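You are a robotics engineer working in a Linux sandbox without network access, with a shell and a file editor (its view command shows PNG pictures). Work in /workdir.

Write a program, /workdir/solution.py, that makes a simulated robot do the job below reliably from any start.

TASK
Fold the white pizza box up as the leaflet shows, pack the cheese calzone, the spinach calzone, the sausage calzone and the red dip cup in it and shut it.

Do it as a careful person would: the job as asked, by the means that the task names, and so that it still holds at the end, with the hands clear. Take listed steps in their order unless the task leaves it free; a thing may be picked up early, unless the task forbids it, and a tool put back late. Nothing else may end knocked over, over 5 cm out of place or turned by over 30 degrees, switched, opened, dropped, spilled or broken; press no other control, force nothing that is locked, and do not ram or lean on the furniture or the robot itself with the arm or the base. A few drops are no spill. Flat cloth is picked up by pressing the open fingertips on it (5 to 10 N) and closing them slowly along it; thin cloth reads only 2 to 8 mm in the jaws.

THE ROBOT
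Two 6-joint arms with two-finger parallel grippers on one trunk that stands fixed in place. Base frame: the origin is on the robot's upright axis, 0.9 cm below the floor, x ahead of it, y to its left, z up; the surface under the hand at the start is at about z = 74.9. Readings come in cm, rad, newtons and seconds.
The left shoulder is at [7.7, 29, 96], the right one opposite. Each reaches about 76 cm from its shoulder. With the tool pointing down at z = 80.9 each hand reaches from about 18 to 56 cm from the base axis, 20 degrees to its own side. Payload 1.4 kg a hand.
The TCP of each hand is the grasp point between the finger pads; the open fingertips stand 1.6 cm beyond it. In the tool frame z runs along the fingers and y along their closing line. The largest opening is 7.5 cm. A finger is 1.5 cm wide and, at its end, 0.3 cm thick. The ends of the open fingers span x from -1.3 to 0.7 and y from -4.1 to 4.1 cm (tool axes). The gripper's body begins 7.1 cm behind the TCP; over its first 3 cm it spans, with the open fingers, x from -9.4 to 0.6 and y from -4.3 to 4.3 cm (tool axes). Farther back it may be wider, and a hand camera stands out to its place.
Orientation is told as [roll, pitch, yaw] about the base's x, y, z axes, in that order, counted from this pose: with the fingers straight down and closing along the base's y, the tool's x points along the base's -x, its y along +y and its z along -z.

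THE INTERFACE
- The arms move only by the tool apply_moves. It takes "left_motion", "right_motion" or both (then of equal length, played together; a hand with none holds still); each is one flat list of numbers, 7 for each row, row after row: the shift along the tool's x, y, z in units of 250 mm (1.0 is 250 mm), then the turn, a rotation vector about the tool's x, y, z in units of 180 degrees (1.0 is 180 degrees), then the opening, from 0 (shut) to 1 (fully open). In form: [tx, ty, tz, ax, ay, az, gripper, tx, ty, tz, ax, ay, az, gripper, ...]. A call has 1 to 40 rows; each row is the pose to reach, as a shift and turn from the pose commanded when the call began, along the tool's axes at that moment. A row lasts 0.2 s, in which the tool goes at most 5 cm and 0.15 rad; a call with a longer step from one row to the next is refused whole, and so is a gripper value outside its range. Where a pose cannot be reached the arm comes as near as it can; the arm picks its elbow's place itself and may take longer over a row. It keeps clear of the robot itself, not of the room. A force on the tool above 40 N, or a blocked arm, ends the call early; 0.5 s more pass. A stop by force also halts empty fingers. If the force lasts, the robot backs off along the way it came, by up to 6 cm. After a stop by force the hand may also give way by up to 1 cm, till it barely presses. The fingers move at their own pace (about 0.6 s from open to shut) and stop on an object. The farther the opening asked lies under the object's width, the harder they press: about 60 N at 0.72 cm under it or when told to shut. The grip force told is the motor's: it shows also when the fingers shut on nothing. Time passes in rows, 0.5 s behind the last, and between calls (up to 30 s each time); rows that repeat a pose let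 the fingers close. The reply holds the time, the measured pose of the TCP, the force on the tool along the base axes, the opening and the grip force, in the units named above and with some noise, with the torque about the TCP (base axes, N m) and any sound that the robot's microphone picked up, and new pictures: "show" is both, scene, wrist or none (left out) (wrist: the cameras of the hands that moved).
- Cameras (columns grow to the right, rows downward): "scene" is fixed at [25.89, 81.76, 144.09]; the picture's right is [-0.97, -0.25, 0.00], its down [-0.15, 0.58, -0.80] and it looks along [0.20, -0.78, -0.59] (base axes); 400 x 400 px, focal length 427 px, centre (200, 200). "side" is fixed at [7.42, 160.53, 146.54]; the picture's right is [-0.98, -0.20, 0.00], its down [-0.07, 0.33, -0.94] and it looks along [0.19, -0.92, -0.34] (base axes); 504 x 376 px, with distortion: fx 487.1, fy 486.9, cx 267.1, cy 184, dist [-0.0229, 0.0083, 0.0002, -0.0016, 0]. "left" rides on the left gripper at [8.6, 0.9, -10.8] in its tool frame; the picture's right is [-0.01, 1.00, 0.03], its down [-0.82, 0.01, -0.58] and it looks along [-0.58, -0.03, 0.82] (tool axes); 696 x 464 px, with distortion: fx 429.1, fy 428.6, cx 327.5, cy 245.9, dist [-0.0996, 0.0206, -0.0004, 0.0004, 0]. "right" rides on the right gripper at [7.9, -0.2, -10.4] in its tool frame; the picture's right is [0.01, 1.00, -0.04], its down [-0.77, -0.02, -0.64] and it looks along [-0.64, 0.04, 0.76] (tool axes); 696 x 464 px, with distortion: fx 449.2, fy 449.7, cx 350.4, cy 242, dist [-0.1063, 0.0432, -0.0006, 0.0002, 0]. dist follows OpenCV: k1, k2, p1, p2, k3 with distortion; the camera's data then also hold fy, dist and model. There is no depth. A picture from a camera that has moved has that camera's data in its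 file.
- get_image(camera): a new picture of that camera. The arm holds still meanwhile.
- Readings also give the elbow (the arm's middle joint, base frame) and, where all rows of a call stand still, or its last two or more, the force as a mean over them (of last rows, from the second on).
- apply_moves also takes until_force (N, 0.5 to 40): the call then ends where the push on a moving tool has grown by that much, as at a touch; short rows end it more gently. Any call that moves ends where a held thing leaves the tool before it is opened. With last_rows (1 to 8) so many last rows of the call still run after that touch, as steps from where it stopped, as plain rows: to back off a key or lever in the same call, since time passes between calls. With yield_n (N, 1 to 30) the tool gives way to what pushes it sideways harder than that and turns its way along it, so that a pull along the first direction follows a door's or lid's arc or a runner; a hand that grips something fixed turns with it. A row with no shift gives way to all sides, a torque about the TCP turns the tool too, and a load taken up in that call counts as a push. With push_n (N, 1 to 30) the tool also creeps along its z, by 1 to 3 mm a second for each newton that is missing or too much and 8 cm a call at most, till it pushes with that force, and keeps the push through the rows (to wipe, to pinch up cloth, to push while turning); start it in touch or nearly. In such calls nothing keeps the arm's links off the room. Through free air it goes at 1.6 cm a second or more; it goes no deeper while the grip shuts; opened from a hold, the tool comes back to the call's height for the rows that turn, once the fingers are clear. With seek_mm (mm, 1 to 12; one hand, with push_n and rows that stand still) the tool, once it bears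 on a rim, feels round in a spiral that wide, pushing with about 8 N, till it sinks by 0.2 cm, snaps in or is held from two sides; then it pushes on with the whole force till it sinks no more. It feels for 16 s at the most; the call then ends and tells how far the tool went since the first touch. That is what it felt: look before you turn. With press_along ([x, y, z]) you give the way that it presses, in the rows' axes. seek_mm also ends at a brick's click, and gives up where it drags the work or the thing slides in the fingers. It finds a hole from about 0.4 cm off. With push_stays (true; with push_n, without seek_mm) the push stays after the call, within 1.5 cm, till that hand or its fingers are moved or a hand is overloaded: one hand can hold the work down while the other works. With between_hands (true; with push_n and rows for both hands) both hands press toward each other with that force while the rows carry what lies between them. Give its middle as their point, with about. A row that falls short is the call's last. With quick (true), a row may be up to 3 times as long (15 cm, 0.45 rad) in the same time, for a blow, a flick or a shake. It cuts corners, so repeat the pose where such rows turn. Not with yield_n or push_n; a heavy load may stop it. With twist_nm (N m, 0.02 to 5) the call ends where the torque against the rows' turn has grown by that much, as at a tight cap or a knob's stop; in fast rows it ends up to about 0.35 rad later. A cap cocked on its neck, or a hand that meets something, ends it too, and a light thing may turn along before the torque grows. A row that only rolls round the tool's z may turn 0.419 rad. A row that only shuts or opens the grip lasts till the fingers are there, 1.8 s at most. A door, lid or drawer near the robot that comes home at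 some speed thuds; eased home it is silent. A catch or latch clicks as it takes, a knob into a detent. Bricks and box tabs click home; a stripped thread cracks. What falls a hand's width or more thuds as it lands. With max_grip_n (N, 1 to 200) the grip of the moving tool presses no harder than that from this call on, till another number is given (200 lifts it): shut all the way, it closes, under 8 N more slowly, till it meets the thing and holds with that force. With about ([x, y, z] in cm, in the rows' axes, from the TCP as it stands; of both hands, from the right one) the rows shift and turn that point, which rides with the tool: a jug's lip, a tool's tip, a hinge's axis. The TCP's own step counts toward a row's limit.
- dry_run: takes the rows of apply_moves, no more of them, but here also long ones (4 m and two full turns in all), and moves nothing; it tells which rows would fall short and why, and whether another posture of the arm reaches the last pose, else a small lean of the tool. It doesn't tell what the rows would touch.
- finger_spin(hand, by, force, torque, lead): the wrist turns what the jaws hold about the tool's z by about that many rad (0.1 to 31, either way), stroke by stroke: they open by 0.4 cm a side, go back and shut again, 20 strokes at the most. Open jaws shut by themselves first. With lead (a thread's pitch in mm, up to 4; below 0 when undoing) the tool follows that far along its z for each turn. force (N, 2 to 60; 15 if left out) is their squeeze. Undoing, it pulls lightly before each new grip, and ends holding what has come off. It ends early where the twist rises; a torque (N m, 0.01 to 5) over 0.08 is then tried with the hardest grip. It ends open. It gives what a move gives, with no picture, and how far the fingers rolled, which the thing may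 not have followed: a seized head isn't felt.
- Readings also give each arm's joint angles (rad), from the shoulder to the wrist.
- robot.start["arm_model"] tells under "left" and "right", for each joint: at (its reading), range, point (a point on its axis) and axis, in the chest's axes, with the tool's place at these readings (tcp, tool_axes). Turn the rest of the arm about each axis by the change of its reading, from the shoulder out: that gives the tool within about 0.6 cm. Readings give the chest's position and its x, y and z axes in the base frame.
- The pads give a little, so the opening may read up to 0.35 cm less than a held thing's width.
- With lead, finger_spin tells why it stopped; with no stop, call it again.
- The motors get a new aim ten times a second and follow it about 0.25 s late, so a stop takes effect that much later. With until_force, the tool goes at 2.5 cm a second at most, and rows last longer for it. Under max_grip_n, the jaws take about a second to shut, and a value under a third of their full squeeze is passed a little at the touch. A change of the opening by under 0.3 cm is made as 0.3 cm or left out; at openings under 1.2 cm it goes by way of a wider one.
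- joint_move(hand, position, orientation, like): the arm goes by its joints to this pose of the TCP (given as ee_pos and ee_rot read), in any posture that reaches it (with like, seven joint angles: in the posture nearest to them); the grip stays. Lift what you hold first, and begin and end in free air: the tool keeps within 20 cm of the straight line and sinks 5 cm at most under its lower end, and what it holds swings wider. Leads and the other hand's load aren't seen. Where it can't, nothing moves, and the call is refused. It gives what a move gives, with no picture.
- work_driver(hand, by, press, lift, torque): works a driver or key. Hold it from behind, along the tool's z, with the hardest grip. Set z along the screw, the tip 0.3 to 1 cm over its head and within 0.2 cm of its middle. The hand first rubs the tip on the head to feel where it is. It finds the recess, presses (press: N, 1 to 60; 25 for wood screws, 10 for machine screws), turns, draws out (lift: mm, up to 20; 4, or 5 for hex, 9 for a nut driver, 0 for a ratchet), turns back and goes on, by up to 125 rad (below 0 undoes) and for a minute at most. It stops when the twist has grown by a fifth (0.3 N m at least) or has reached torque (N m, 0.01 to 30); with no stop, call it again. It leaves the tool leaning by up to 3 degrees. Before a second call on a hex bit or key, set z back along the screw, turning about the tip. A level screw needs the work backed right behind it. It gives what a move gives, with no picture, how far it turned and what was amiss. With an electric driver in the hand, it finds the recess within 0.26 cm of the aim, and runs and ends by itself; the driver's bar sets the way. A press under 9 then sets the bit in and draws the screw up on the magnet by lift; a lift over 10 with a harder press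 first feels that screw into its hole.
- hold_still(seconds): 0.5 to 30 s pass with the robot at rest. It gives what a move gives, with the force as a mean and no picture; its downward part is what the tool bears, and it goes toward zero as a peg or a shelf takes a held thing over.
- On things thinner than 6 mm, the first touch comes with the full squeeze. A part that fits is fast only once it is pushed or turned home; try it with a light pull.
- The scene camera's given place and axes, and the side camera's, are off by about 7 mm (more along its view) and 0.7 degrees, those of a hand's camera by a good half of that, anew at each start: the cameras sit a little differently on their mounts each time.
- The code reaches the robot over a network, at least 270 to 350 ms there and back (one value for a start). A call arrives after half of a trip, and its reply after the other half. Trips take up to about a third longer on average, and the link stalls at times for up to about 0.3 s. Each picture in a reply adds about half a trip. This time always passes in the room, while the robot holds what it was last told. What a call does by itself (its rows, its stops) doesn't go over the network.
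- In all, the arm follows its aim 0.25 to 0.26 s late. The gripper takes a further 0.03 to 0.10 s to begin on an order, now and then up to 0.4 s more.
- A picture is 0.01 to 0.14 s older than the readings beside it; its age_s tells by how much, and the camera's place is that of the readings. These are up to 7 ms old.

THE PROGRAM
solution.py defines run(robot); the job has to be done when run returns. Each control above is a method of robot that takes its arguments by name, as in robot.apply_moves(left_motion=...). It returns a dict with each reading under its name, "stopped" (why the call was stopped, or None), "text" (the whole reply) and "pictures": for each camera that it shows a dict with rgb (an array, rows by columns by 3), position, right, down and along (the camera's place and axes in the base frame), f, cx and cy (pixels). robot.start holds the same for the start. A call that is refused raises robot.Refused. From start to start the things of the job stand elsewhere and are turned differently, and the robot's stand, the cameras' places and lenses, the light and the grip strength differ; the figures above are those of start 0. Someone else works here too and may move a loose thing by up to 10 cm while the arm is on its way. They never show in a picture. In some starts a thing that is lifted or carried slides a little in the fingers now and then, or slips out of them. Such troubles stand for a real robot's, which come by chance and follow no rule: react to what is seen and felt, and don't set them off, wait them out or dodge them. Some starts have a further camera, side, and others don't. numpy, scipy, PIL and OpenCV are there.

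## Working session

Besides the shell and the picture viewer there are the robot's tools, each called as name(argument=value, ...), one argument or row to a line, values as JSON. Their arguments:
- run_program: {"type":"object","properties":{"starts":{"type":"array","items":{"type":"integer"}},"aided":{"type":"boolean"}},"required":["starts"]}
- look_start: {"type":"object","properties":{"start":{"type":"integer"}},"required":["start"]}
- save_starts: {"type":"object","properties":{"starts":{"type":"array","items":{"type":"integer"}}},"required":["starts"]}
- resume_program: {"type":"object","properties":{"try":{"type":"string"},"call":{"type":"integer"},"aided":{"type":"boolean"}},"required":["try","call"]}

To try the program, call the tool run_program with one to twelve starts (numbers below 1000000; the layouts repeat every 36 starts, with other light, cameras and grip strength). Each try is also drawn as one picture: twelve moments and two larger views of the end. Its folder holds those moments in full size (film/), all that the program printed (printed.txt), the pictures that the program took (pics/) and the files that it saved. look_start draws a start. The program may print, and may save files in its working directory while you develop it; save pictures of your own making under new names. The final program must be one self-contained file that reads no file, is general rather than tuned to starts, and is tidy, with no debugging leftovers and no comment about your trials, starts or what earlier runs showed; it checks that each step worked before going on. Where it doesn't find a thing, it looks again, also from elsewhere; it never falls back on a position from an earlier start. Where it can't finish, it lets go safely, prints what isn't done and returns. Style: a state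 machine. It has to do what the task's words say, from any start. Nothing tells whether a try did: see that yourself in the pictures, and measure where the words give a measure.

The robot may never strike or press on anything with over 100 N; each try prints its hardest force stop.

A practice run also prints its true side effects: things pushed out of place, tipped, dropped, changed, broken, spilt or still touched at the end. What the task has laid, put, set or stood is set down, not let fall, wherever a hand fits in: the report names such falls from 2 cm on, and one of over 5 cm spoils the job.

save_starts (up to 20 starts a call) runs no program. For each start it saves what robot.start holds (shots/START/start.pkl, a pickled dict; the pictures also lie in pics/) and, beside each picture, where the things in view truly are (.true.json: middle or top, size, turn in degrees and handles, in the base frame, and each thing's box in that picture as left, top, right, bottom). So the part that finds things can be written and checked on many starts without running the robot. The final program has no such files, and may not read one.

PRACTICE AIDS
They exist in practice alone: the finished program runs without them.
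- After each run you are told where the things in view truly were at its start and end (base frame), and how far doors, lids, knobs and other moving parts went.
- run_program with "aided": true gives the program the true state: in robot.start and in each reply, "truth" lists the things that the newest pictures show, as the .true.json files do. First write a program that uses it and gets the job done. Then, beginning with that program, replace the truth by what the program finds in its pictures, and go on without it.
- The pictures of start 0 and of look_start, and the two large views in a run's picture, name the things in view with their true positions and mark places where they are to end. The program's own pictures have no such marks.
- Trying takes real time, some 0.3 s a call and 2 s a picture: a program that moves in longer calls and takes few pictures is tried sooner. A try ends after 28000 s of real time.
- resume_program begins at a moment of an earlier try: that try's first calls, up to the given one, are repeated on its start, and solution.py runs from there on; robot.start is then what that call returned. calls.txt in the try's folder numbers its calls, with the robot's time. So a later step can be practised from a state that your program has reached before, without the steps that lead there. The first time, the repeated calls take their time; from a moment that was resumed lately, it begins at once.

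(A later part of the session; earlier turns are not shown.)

```bash
cd /workdir && ls && wc -l dev/*.py && cat mk lp blob && cat dev/kin.py dev/box.py dev/solid.py
```

```text
__pycache__
blob
dev
lp
mk
pics
runs
shots
solution.py
start0
tmp
tools
   192 dev/arm.py
   219 dev/arm0.py
    87 dev/box.py
     8 dev/calib.py
    66 dev/cam.py
   112 dev/cell.py
    62 dev/cell0.py
    35 dev/dev.py
    22 dev/e1.py
    25 dev/e10.py
    24 dev/e2.py
    26 dev/e3.py
    24 dev/e4.py
    19 dev/e5.py
    22 dev/e6.py
    13 dev/e7.py
    29 dev/e8.py
    25 dev/e9.py
    40 dev/exp_cal.py
   167 dev/kin.py
    33 dev/log.py
    48 dev/ops0.py
   104 dev/ops1.py
   173 dev/ops2.py
   201 dev/ops3.py
   203 dev/ops4.py
    36 dev/pin0.py
   268 dev/see.py
    94 dev/see0.py
    70 dev/solid.py
  2447 total
#!/bin/bash
cd /workdir; out=""; for f in "$@"; do cat dev/$f.py; echo; echo; done > solution.py; cat dev/log.py >> solution.py; python3 -m py_compile solution.py
#!/bin/bash
d=$(ls -d /workdir/runs/* | sort | tail -${1:-1} | head -1); echo $d; cut -c1-${2:-170} $d/printed.txt
#!/usr/bin/env python3
import sys,glob,base64
f=glob.glob(f'/workdir/runs/{sys.argv[1]}*/state{sys.argv[2]}.pkl')[0]
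open('/workdir/dev/blob.py','w').write(f"BLOB_N = {sys.argv[2]}\nBLOB = '{base64.b64encode(open(f,'rb').read()).decode()}'\n")
import numpy as np
from scipy.spatial.transform import Rotation as Rot

DOWN = np.diag([-1.0, 1.0, -1.0])
SIDE = {"left": 1.0, "right": -1.0}
X, Y, Z = np.eye(3)
TIP = np.array([0.1, 0.0, 1.5])
DEG = np.pi / 180


def unit(v):
    v = np.asarray(v, float)
    return v / np.linalg.norm(v)


def rot(v):
    """Rotation matrix of a rotation vector."""
    x, y, z = v
    a = np.sqrt(x * x + y * y + z * z)
    if a < 1e-12:
        return np.eye(3)
    k = np.array([[0, -z, y], [z, 0, -x], [-y, x, 0]]) / a
    return np.eye(3) + np.sin(a) * k + (1 - np.cos(a)) * (k @ k)


def spin(axis, angles):
    """Rotation matrices about one unit axis."""
    x, y, z = axis
    k = np.array([[0, -z, y], [z, 0, -x], [-y, x, 0]])
    a = np.asarray(angles)[..., None, None]
    return np.eye(3) + np.sin(a) * k + (1 - np.cos(a)) * (k @ k)


def rotvec(R):
    return Rot.from_matrix(R).as_rotvec()


def rz(a):
    return rot((0, 0, a))


def wrap(a):
    return (a + np.pi) % (2 * np.pi) - np.pi


def frame(R=None, p=(0, 0, 0)):
    T = np.eye(4)
    if R is not None:
        T[:3, :3] = R
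    T[:3, 3] = p
    return T


def inv(T):
    return frame(T[:3, :3].T, -T[:3, :3].T @ T[:3, 3])


def apply(T, P):
    return np.asarray(P, float) @ T[:3, :3].T + T[:3, 3]


def pose_of(pos, rpy):
    return frame(Rot.from_euler("xyz", rpy).as_matrix() @ DOWN, pos)


def rpy_of(T):
    return Rot.from_matrix(T[:3, :3] @ DOWN).as_euler("xyz")


def hinge(point, axis, angle):
    R = rot(np.asarray(axis, float) * angle)
    return frame(R, point - R @ point)


def shift(*p):
    return frame(None, p)


def between(A, B, t):
    return frame(A[:3, :3] @ rot(t * rotvec(A[:3, :3].T @ B[:3, :3])), A[:3, 3] + t * (B[:3, 3] - A[:3, 3]))


def apart(A, B):
    """Distance and angle between two poses."""
    return np.linalg.norm(A[:3, 3] - B[:3, 3]), np.arccos(np.clip((np.sum(A[:3, :3] * B[:3, :3]) - 1) / 2, -1, 1))


def cross(a, b):
    return np.array([a[1] * b[2] - a[2] * b[1], a[2] * b[0] - a[0] * b[2], a[0] * b[1] - a[1] * b[0]])


def aim(place, along, camera, point=TIP):
    """Tool pose that has its point at place, its fingers along one direction and its camera toward another."""
    z = unit(along)
    y = unit(cross(z, camera))
    R = np.array([cross(y, z), y, z]).T
    return frame(R, np.asarray(place, float) - R @ point)


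class Chain:
    """Kinematics of one arm. Angles are kept as for the right arm; the left one's are mirrored."""

    UPPER, FORE, LINK = 26.4, np.array([24.5, 6.0]), 7.4
    WRIST = np.array([-4.4, 0.0, -16.63])
    FLANGE = np.array([[0.0, 0, 1], [0, 1, 0], [-1, 0, 0]])
    LIVE = [0, 1, 3, 4, 5, 6]
    ZERO = np.array([0, 0, 0, 0, np.pi / 2, 0])

    def __init__(self, name, model):
        s = -SIDE[name]
        self.sign = np.array([s, 1, 1, 1, s, s])
        self.base = np.array([6.0, 30.0 * SIDE[name], 96.0])
        ends = self.sign * (np.array(model["range"])[self.LIVE].T - self.ZERO)
        self.low, self.high = ends.min(0), ends.max(0)

    def angles(self, reading):
        return self.sign * (np.array(reading)[self.LIVE] - self.ZERO)

    def reading(self, q):
        return np.insert(q * self.sign + self.ZERO, 2, 0.0)

    def joints(self, q):
        """Points on the six axes, the axes, and the tool's pose, for joint angles (.., 6)."""
        q = np.moveaxis(q, -1, 0)
        A = spin(Z, q[0])
        y = A[..., 1]
        shoulder = self.base + 2.0 * A[..., 0]
        elbow = shoulder + self.UPPER * (A @ spin(Y, q[1]))[..., 2]
        B = A @ spin(Y, q[1] + q[2] - np.pi / 2)
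        pitch = elbow + B @ (self.FORE[0], 0, self.FORE[1])
        C = B @ spin(Y, q[3])
        wrist = pitch + self.LINK * C[..., 0]
        D = C @ spin(Z, -q[4])
        T = np.zeros(q.shape[1:] + (4, 4))
        T[..., :3, :3] = D @ spin(X, q[5]) @ self.FLANGE
        T[..., :3, 3] = wrist - T[..., :3, :3] @ self.WRIST
        T[..., 3, 3] = 1
        points = np.stack([self.base + 0 * y, shoulder, elbow, pitch, wrist, wrist], -2)
        return points, np.stack([A[..., 2], y, y, y, -C[..., 2], D[..., 0]], -2), T

    def fk(self, q):
        return self.joints(q)[2]

    def jacobian(self, q):
        P, A, T = self.joints(q)
        return np.vstack([np.cross(A, T[:3, 3] - P).T, A.T])

    def ik(self, T):
        """Joint angles for tool poses (.., 4, 4), and how far (rad) they stay inside their ranges."""
        R = T[..., :3, :3]
        x, y, z = np.moveaxis(T[..., :3, 3] + R @ self.WRIST - self.base, -1, 0)
        q0 = np.arctan2(y, x)
        M = R @ self.FLANGE.T
        c, s = np.cos(q0)[..., None], np.sin(q0)[..., None]
        ahead, aside = c * M[..., 0, :] + s * M[..., 1, :], c * M[..., 1, :] - s * M[..., 0, :]
        phi = np.arctan2(-M[..., 2, 0], ahead[..., 0])
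        r = np.hypot(x, y) - 2.0 - self.LINK * np.cos(phi)
        h = z + self.LINK * np.sin(phi)
        fore = np.hypot(*self.FORE)
        c = (r * r + h * h - self.UPPER ** 2 - fore ** 2) / (2 * self.UPPER * fore)
        bend = np.arccos(np.clip(c, -1, 1))
        q1 = np.arctan2(r, h) - np.arctan2(fore * np.sin(bend), self.UPPER + fore * np.cos(bend))
        q2 = bend + np.arctan2(self.FORE[1], self.FORE[0])
        q = np.stack([q0, q1, q2, wrap(phi - q1 - q2 + np.pi / 2), -np.arcsin(np.clip(aside[..., 0], -1, 1)),
                      np.arctan2(-aside[..., 2], aside[..., 1])], -1)
        straight = np.where(c < 1, bend - 0.3, 0.7 - c)
        return q, np.minimum(np.minimum(q - self.low, self.high - q).min(-1), straight)
CARD = 0.28


def both(half):
    """An outline that is symmetric in x, from its half at x > 0 (listed by rising y)."""
    return half + [(-x, y) for x, y in half[::-1]]


def _panels():
    """name: (parent, point on the crease, crease axis, outline), all on the flat blank."""
    P = {
        "base": (None, (0, 0), (1, 0), both([(10.16, -10.66), (10.16, 10.66)])),
        "front": ("base", (0, -10.66), (-1, 0), both([(10.3, -15.97), (10.3, -10.66)])),
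        "rim": ("front", (0, -15.97), (-1, 0), both([(10.0, -16.65), (10.0, -15.97)])),
        "inner": ("rim", (0, -16.65), (-1, 0), both([(4.0, -21.92), (4.15, -22.2), (7.25, -22.2),
                                                     (7.4, -21.92), (9.7, -21.92), (9.95, -16.65)])),
        "back": ("base", (0, 10.66), (1, 0), both([(10.16, 10.66), (10.16, 15.96)])),
        "lid": ("back", (0, 15.96), (1, 0), both([(9.7, 15.96), (9.7, 36.26)])),
        "flap": ("lid", (0, 36.26), (1, 0), both([(9.15, 36.26), (7.95, 40.72)])),
    }
    side = [(10.16, -10.32), (15.48, -10.32), (15.48, 10.32), (10.16, 10.32)]
    ear = [(10.45, 10.32), (15.28, 10.32), (15.28, 14.35), (14.25, 16.3), (10.45, 16.3)]
    wing = [(9.7, 16.7), (10.6, 16.85), (11.5, 17.35), (12.4, 18.3), (13.25, 19.6), (14.12, 21.45),
            (14.12, 33.9), (9.7, 35.45)]
    for s, tag in ((1, "+"), (-1, "-")):
        P["side" + tag] = ("base", (10.16 * s, 0), (0, -s), [(x * s, y) for x, y in side][::s])
        P["wing" + tag] = ("lid", (9.7 * s, 0), (0, -s), [(x * s, y) for x, y in wing][::s])
        for e, end in ((1, "back ear"), (-1, "front ear")):
            P[end + tag] = ("side" + tag, (0, 10.32 * e), (e, 0), [(x * s, y * e) for x, y in ear][::s * e])
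    return {n: (a, np.r_[p, 0.0], np.r_[d, 0.0], np.array(o)) for n, (a, p, d, o) in P.items()}


PANELS = _panels()
SLOTS = [np.array([(3.8, -10.25), (7.4, -10.25), (7.4, -9.8), (3.8, -9.8)]) - (dx, 0) for dx in (0, 11.2)]


def unfold(angles):
    """Pose of each panel (flat blank -> box frame) for these crease angles, in degrees."""
    T = {}
    for name, (parent, point, axis, _) in PANELS.items():
        T[name] = T[parent] @ hinge(point, axis, np.radians(angles.get(name, 0.0))) if parent else np.eye(4)
    return T


def within(outline, P):
    """Which of the points P (.., 2) lie inside the outline."""
    x, y = P[..., 0], P[..., 1]
    hit = np.zeros(x.shape, bool)
    for (ax, ay), (bx, by) in zip(outline, np.roll(outline, -1, 0)):
        if ay != by:
            hit ^= ((ay > y) != (by > y)) & (x < ax + (y - ay) * (bx - ax) / (by - ay))
    return hit


def rim_points(outline, step, inset=0.35):
    """Points along an anticlockwise outline, with their outward normals."""
    P, N = [], []
    for a, b in zip(outline, np.roll(outline, -1, 0)):
        length = np.linalg.norm(b - a)
        if length > 2 * inset:
            t = (b - a) / length
            for s in np.linspace(inset, length - inset, max(1, int(length / step))):
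                P.append(a + t * s)
                N.append((t[1], -t[0]))
    return np.array(P), np.array(N)


def crease(name, angles={}):
    """Frame on a panel's crease, in the box frame: x runs on from the parent panel, y along the crease."""
    parent, point, axis, _ = PANELS[name]
    return unfold(angles)[parent] @ frame(np.array([cross(Z, axis), -axis, Z]).T, point)


def bent(degrees):
    """The turn of a panel about its crease, in the crease's frame."""
    return frame(rot((0, -degrees * DEG, 0)))


def depth_of(name):
    """How far a panel reaches from its crease."""
    _, point, axis, outline = PANELS[name]
    return ((outline - point[:2]) @ cross(Z, axis)[:2]).max()


def box_blocks(B, angles):
    return {n: (B @ T, np.r_[PANELS[n][3].min(0), -CARD / 2], np.r_[PANELS[n][3].max(0), CARD / 2])
            for n, T in unfold(angles).items()}
from scipy.spatial.distance import cdist


def _finger():
    """Spheres (x, y outward from the pad, z, radius) that fill one finger."""
    S = []
    for z, back, thick in ((1.3, -0.4, 0.3), (0.8, -0.8, 0.34), (0.1, -1.3, 0.45), (-0.8, -2.2, 0.65), (-1.9, -3.3, 0.9),
                           (-3.2, -4.9, 1.3), (-4.6, -7.5, 1.7), (-6.0, -9.4, 2.2)):
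        r = thick / 2
        S += [(x, r, z, r) for x in np.linspace(0.7 - r, back + r, int((0.7 - back) / (1.4 * thick)) + 2)]
    return np.array(S)


FINGER = _finger()
PALM = np.array([(-4.4, 0, z, 3.0) for z in (-11.0, -13.5, -16.0, -18.5)]
                + [(x, y, -8.1, 1.2) for x in (-8.3, -5.7, -3.1, -0.5) for y in (-3.3, -1.1, 1.1, 3.3)]
                + [(x, 0, -12.3, 0.7) for x in (0.0, 2.0, 4.0, 6.0)] + [(8.8, 0, -11.6, 2.0), (-8.3, 0, -10, 1.5)])


def hand_spheres(width):
    """Spheres of the whole hand in the tool frame, the fingers first."""
    one = FINGER + (0, width / 2, 0, 0)
    return np.vstack([one, one * (1, -1, 1, 1), PALM])


def arm_spheres(chain, q, width):
    """Spheres (.., n, 4) of the hand, the upper arm, the forearm and the wrist, in the base frame."""
    P, A, T = chain.joints(q)
    shoulder, elbow, pitch, wrist = (P[..., k:k + 1, :] for k in range(1, 5))
    across, up = A[..., 1:2, :], -A[..., 4:5, :]
    hand = hand_spheres(width)
    knee = elbow + 0.057 * (pitch - elbow) - 0.231 * np.cross(across, pitch - elbow)
    t = np.linspace(0, 1, 7)[:, None]
    centres = np.concatenate([hand[:, :3] @ np.swapaxes(T[..., :3, :3], -1, -2) + T[..., None, :3, 3],
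                              shoulder + t[1:] * (elbow - shoulder), knee + t * (pitch - knee),
                              wrist + 6.5 * up, pitch + 3.0 * up + 0.3 * (wrist - pitch)], -2)
    radii = np.r_[hand[:, 3], [4.0] * 7, [3.4] * 5, 3.8, 3.6, 3.0]
    return np.concatenate([centres, radii[:, None] + 0 * centres[..., :1]], -1)


BULK = np.r_[np.tile(FINGER[:, 2] < -2.5, 2), np.ones(len(PALM) + 15, bool)]


def gap_between(A, B):
    """Least distance of the spheres A (.., n, 4) from the spheres B (m, 4)."""
    d = (cdist(A[..., :3].reshape(-1, 3), B[:, :3]) - B[:, 3]).min(1)
    return (d.reshape(A.shape[:-1]) - A[..., 3]).min(-1)


class Blocks:
    """Obstacles as turned blocks, each given as (pose, low corner, high corner)."""

    def __init__(self, blocks):
        self.R = np.array([T[:3, :3] for T, _, _ in blocks])
        self.middle = np.array([apply(T, np.add(a, b) / 2) for T, a, b in blocks])
        self.half = np.array([np.subtract(b, a) / 2 for _, a, b in blocks])

    def gap(self, S):
        """Least distance of the spheres (.., n, 4) from the blocks."""
        P, least = S[..., :3].reshape(-1, 3), np.inf
        for R, middle, half in zip(self.R, self.middle, self.half):
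            d = np.abs((P - middle) @ R) - half
            out = np.maximum(d, 0)
            deep = np.minimum(np.maximum(np.maximum(d[:, 0], d[:, 1]), d[:, 2]), 0)
            least = np.minimum(least, np.sqrt(np.einsum("ij,ij->i", out, out)) + deep)
        return (least.reshape(S.shape[:-1]) - S[..., 3]).min(-1)


TRUNK = [(np.eye(4), (-8, -44, 80), (16.5, 44, 86.8)), (np.eye(4), (-8, -7, 0), (8, 7, 81)),
         (np.eye(4), (-3, -3, 80), (3, 3, 200))]
```

```bash
cd /workdir && cat dev/arm.py dev/cell.py
```

```text
class Fault(Exception):
    """A step did not go as planned."""


class Arm:
    """Moves one arm. Poses are true ones; the motors' friction and the reading's error are allowed for."""

    DEAD = np.array([0.0055, 0.0055, 0.0035, 0.018, 0.017, 0.013])
    SAG = np.array([0, 0.004, 0.0025, 0.001, 0, 0])
    STIFF = np.array([80.0, 80, 80, 15, 10, 10])

    def __init__(self, cell, name):
        self.cell, self.name = cell, name
        self.chain = Chain(name, cell.robot.start["arm_model"][name])
        self.err = Errors(self.chain)
        self.offset = np.eye(4)
        self.trim = np.zeros((2, 6))
        self.update(cell.robot.start)
        self.grip = self.width / 7.5
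        self.restart()

    def restart(self):
        self.cmd, self.goal = self.read.copy(), self.q.copy()
        self.way, self.load = np.zeros(6), np.zeros(6)

    def accept(self):
        """Takes the place where the arm has got to as its goal."""
        self.goal = self.q.copy()

    def update(self, reply):
        if self.name + "_ee_pos" in reply:
            self.read = pose_of(reply[self.name + "_ee_pos"], reply[self.name + "_ee_rot"])
            self.q = self.chain.ik(self.read)[0]
            self.width = reply[self.name + "_grip_width"]
            self.squeeze = reply[self.name + "_gripper_force"]
            self.force = np.array(reply[self.name + "_contact_force"])

    @property
    def other(self):
        return self.cell.arms["left" if self.name == "right" else "right"]

    def pose(self):
        return self.err.true(self.read) @ self.offset

    def reading(self, T):
        """What is read when the tool truly stands at T."""
        return self.err.read(T @ inv(self.offset))

    def spheres(self):
        return arm_spheres(self.chain, self.chain.ik(self.pose())[0], self.width)

    def aims(self, Q, push=(0, 0, 0), spot=TIP):
        """Poses to command for these joint angles, so that the tool's spot pushes with that force."""
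        out, before = [], self.load
        for k, q in enumerate(Q):
            way = np.clip(self.way + (q - self.goal) / 0.003, -1, 1)
            full = np.r_[push, cross(self.chain.fk(q)[:3, :3] @ spot, push)]
            load = before + (full - before) * min(1, (k + 1) / min(len(Q), 3))
            # Under a hard push the motors take up their friction slowly, or the force read jumps.
            n = int(np.abs(way - self.way)[:3].max() / 0.6) + 1 if np.linalg.norm(push) > 10 else 1
            for t in np.arange(1, n + 1) / n:
                p, w, f = (a + t * (b - a) for a, b in ((self.goal, q), (self.way, way), (self.load, load)))
                J = self.chain.jacobian(p)
                friction = w * (self.DEAD + 0.00055 * np.abs(J[2])) + ((1 - w) * self.trim[0] + (1 + w) * self.trim[1]) / 2
                out.append(self.chain.fk(p + friction - self.SAG + J.T @ f / 100 / self.STIFF))
            self.goal, self.way, self.load = q, way, load
        return out

    def join(self, aims):
        """Fills in aims where a step would be too long for one row."""
        out = []
        for A, B in zip([self.cmd] + aims, aims):
            d, a = apart(A, B)
            n = int(max(d / 4.8, a / 0.145)) + 1
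            out += [between(A, B, (i + 1) / n) for i in range(n)]
        return out

    def send(self, aims, width=None, hold=1, loose=False, **options):
        """Plays the aims. The opening goes to width (cm), or through a list of widths."""
        aims = self.join(aims + [aims[-1] if aims else self.cmd] * hold)
        grips = np.atleast_1d(self.grip if width is None else np.divide(width, 7.5))
        grips = np.interp(np.arange(len(aims)), np.linspace(0, max(len(aims) - hold - 1, 1), len(grips)), grips)
        show = options.pop("show", "none")
        for k in range(0, len(aims), 40):
            rows = []
            for T, self.grip in zip(aims[k:k + 40], grips[k:]):
                D = inv(self.cmd) @ T
                rows += [*(D[:3, 3] / 25), *(rotvec(D[:3, :3]) / np.pi), self.grip]
            reply = self.cell.call("apply_moves", **{self.name + "_motion": [float(v) for v in rows]},
                                   show=show if k + 40 >= len(aims) else "none", **options)
            self.cmd = T
            if "held thing left" in (reply["stopped"] or "") and loose:
                self.cmd = self.read.copy()
                done = int(reply["stopped"].split("row ")[1].split()[0])
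                rest = aims[min(k + done, len(aims) - 1):]
                return self.send(rest, grips[min(k + done, len(aims) - 1):] * 7.5, 0, loose, show=show, **options)
            if reply["stopped"] or "out of reach" in reply["text"]:
                self.restart()
                raise Fault(f"{self.name} arm: " + (reply["stopped"] or reply["text"].split("out of reach")[1][:150]))
        return reply

    def line(self, poses, step=1.5, turn=0.1, push=(0, 0, 0), spot=TIP, **options):
        """Straight lines through the poses."""
        path, A = [], self.chain.fk(self.goal)
        for T in np.reshape(poses, (-1, 4, 4)):
            B = self.reading(T)
            d, a = apart(A, B)
            n = int(max(d / step, a / turn) - 1e-6) + 1
            path += [between(A, B, (i + 1) / n) for i in range(n)]
            A = B
        Q, room = self.chain.ik(np.array(path))
        if room.min() < 0.0:
            raise Fault(f"{self.name} arm: the way is out of its range {Q[room.argmin()].round(2)}")
        return self.send(self.aims(Q, push, spot), **options)

    def jaws(self, width, rows=3, **options):
        return self.send([], width, rows, **options)

    def adapt(self, rate):
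        """Learns each joint's friction, in the way that it last went, from how far it stayed short."""
        short = np.clip(self.goal - self.q, -0.02, 0.02) * (np.abs(self.way) > 0.9)
        self.trim[(self.way > 0).astype(int), range(6)] += rate * short

    def settle(self, within=0.15, tries=3):
        """In free air, takes out what the arm has stayed short of its goal."""
        for _ in range(tries):
            d, a = apart(self.read, self.chain.fk(self.goal))
            if d < within and a < 0.015:
                break
            self.adapt(0.9)
            short = self.goal - self.q
            self.way = np.where(np.abs(short) > 0.003, np.sign(short), self.way)
            self.send(self.aims([self.goal]))

    def go(self, T, width=None, **options):
        """Goes to a pose through free air."""
        end, room = self.chain.ik(self.reading(T))
        if room < 0:
            raise Fault(f"{self.name} arm: the pose is out of its range {end.round(2)}")
        gap = self.cell.gauge(self, max(self.width, width or 0))
        self.trim *= 0.5
        Q = [q for a, b in self.route(self.goal, end, gap) for q in self.steps(a, b, 3.4, 0.115)]
        return self.send(self.aims(Q), width, **options)

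    def steps(self, a, b, step, turn):
        T = self.chain.fk(np.linspace(a, b, 5))
        d, w = np.max([apart(A, B) for A, B in zip(T, T[1:])], 0) * 4
        return np.linspace(a, b, int(max(d / step, w / turn)) + 2)[1:]

    def route(self, start, end, gap):
        """Legs in joint space that keep clear of everything; the ends may lie closer than the rest."""
        ends = [(self.chain.fk(q), min(gap(q) - 0.3, 2.5)) for q in (start, end)]

        def clear(a, b):
            Q = self.steps(a, b, 1.5, 0.08)
            P = self.chain.fk(Q)[:, :3, 3]
            need = np.min([g + 0.2 * np.linalg.norm(P - T[:3, 3], axis=1) for T, g in ends], 0)
            return (gap(Q) > np.minimum(need, 2.5)).all()

        def raised(q, T):
            ways = [T @ shift(0, 0, -back) for back in (0, 4)]
            Q, room = self.chain.ik(np.array([shift(0, 0, up) @ A for up in (5, 10) for A in ways]))
            return [p for p in Q[room > 0.05] if clear(q, p)]

        if clear(start, end):
            return [(start, end)]
        trees = [[[q]] + [[q, p] for p in raised(q, T)] for q, (T, _) in zip((start, end), ends)]
        for a in trees[0]:
            for b in trees[1]:
                if clear(a[-1], b[-1]):
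                    return list(zip(a + b[::-1], (a + b[::-1])[1:]))
        rng = np.random.default_rng(0)
        for k in range(1500):
            target = np.clip(start + (end - start) * rng.random() + rng.normal(0, 0.6, 6),
                             self.chain.low + 0.1, self.chain.high - 0.1)
            joined = []
            for tree in trees[::1 if k % 2 else -1]:
                near = min(tree, key=lambda p: np.linalg.norm(p[-1] - target))
                if not joined:
                    target = near[-1] + (target - near[-1]) * min(1, 0.7 / np.linalg.norm(target - near[-1]))
                if self.chain.ik(self.chain.fk(target))[1] < 0.05 or not clear(near[-1], target):
                    break
                tree.append(near + [target])
                joined.append(tree)
            if len(joined) == 2:
                nodes, legs = trees[0][-1] + trees[1][-1][-2::-1], []
                while len(nodes) > 1:
                    far = next(j for j in range(len(nodes) - 1, 0, -1) if j == 1 or clear(nodes[0], nodes[j]))
                    legs.append((nodes[0], nodes[far]))
                    nodes = nodes[far:]
                return legs
        raise Fault(f"{self.name} arm: no free way")
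import itertools


class Cell:
    """The robot and what it knows of the things before it."""

    def __init__(self, robot):
        self.robot = robot
        self.arms = {name: Arm(self, name) for name in SIDE}
        self.box = Belief({"scene": Errors(), **{name: arm.err for name, arm in self.arms.items()}})
        self.things = {}
        self.take(robot.start)

    @property
    def B(self):
        return self.box.B

    @property
    def ang(self):
        return self.box.angles

    @property
    def table(self):
        return self.B[2, 3] - CARD / 2

    def call(self, control, **arguments):
        return self.take(getattr(self.robot, control)(**arguments))

    def take(self, reply):
        for arm in self.arms.values():
            arm.update(reply)
        self.fresh = [self.shot(p, c) for c, p in (reply.get("pictures") or {}).items() if c in self.box.errors]
        return reply

    def shot(self, picture, camera):
        shot = Shot(picture, camera, self.arms[camera].read if camera in SIDE else None)
        self.box.place(shot)
        for name, arm in self.arms.items():
            shot.hide(arm.spheres(), 0.4 if name == camera else 1.0)
        shot.hide_block(*TRUNK[0])
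        return shot

    def snap(self, camera):
        self.call("get_image", camera=camera)
        return self.fresh[0]

    def study(self, shots=None):
        """Learns from the pictures that agree with the box as it is known; tells whether all did."""
        good = True
        for shot in self.fresh if shots is None else shots:
            fit = self.box.fit(shot)
            if fit and fit["evidence"] > 12 and fit["share"] > 0.6:
                self.box.learn(shot, fit)
            elif fit and fit["share"] <= 0.6:
                good = False
            self.noted(shot, fit)
        return good

    def noted(self, shot, fit):
        pass

    def find_box(self, around, span, turn, others=()):
        """Searches the scene picture for the box; the other pictures help to choose."""
        shot, trials = self.snap("scene"), []
        for T in search_box(shot, around, self.ang, span, turn):
            trial = copy.deepcopy(self.box)
            trial.B, evidence = T, 0
            trial.loosen(2, 3)
            for s in (shot, *others):
                fit = trial.fit(s)
                if fit:
                    trial.learn(s, fit)
                    evidence += fit["evidence"]
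            trials.append((evidence, T))
        evidence, T = max(trials, key=lambda t: t[0])
        if evidence < 50:
            raise Fault("the box is not in sight")
        self.box.B = T
        self.box.loosen(2, 3)
        self.study([shot, *others])

    def measure(self, name, low, high, shots=None):
        """Finds the angle of a crease between these bounds."""
        shots = self.fresh if shots is None else shots
        self.box.doubt[name] = 5.0

        def evidence(a):
            return sum(fit["evidence"] for fit in (self.box.fit(s, {**self.ang, name: a}) for s in shots) if fit)

        self.ang[name] = max(np.linspace(low, high, int((high - low) / 7) + 2), key=evidence)
        self.study(shots)
        return self.ang[name]

    def fixed(self):
        return TRUNK + list(self.things.values())

    def gauge(self, arm, width):
        """A function that tells how far the arm, at given joint angles, stays from everything."""
        blocks = Blocks(self.fixed() + list(box_blocks(self.B, self.ang).values()))
        other = arm.other.spheres()[BULK]

        def gap(q):
            S = arm_spheres(arm.chain, q, width)
            own = np.linalg.norm(S[..., -17:-16, :3] - S[..., -15:-3, :3], axis=-1) - S[..., -15:-3, 3] - 2
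            return np.min([blocks.gap(S), (S[..., 2] - S[..., 3]).min(-1) - self.table,
                           gap_between(S[..., BULK, :], other) - 0.5, own.min(-1)], 0)

        return gap

    def park(self, arm, **options):
        s = SIDE[arm.name]
        arm.go(pose_of([27, 44 * s, 97], [0, -0.15, 0.5 * s]), 7.5, **options)
```

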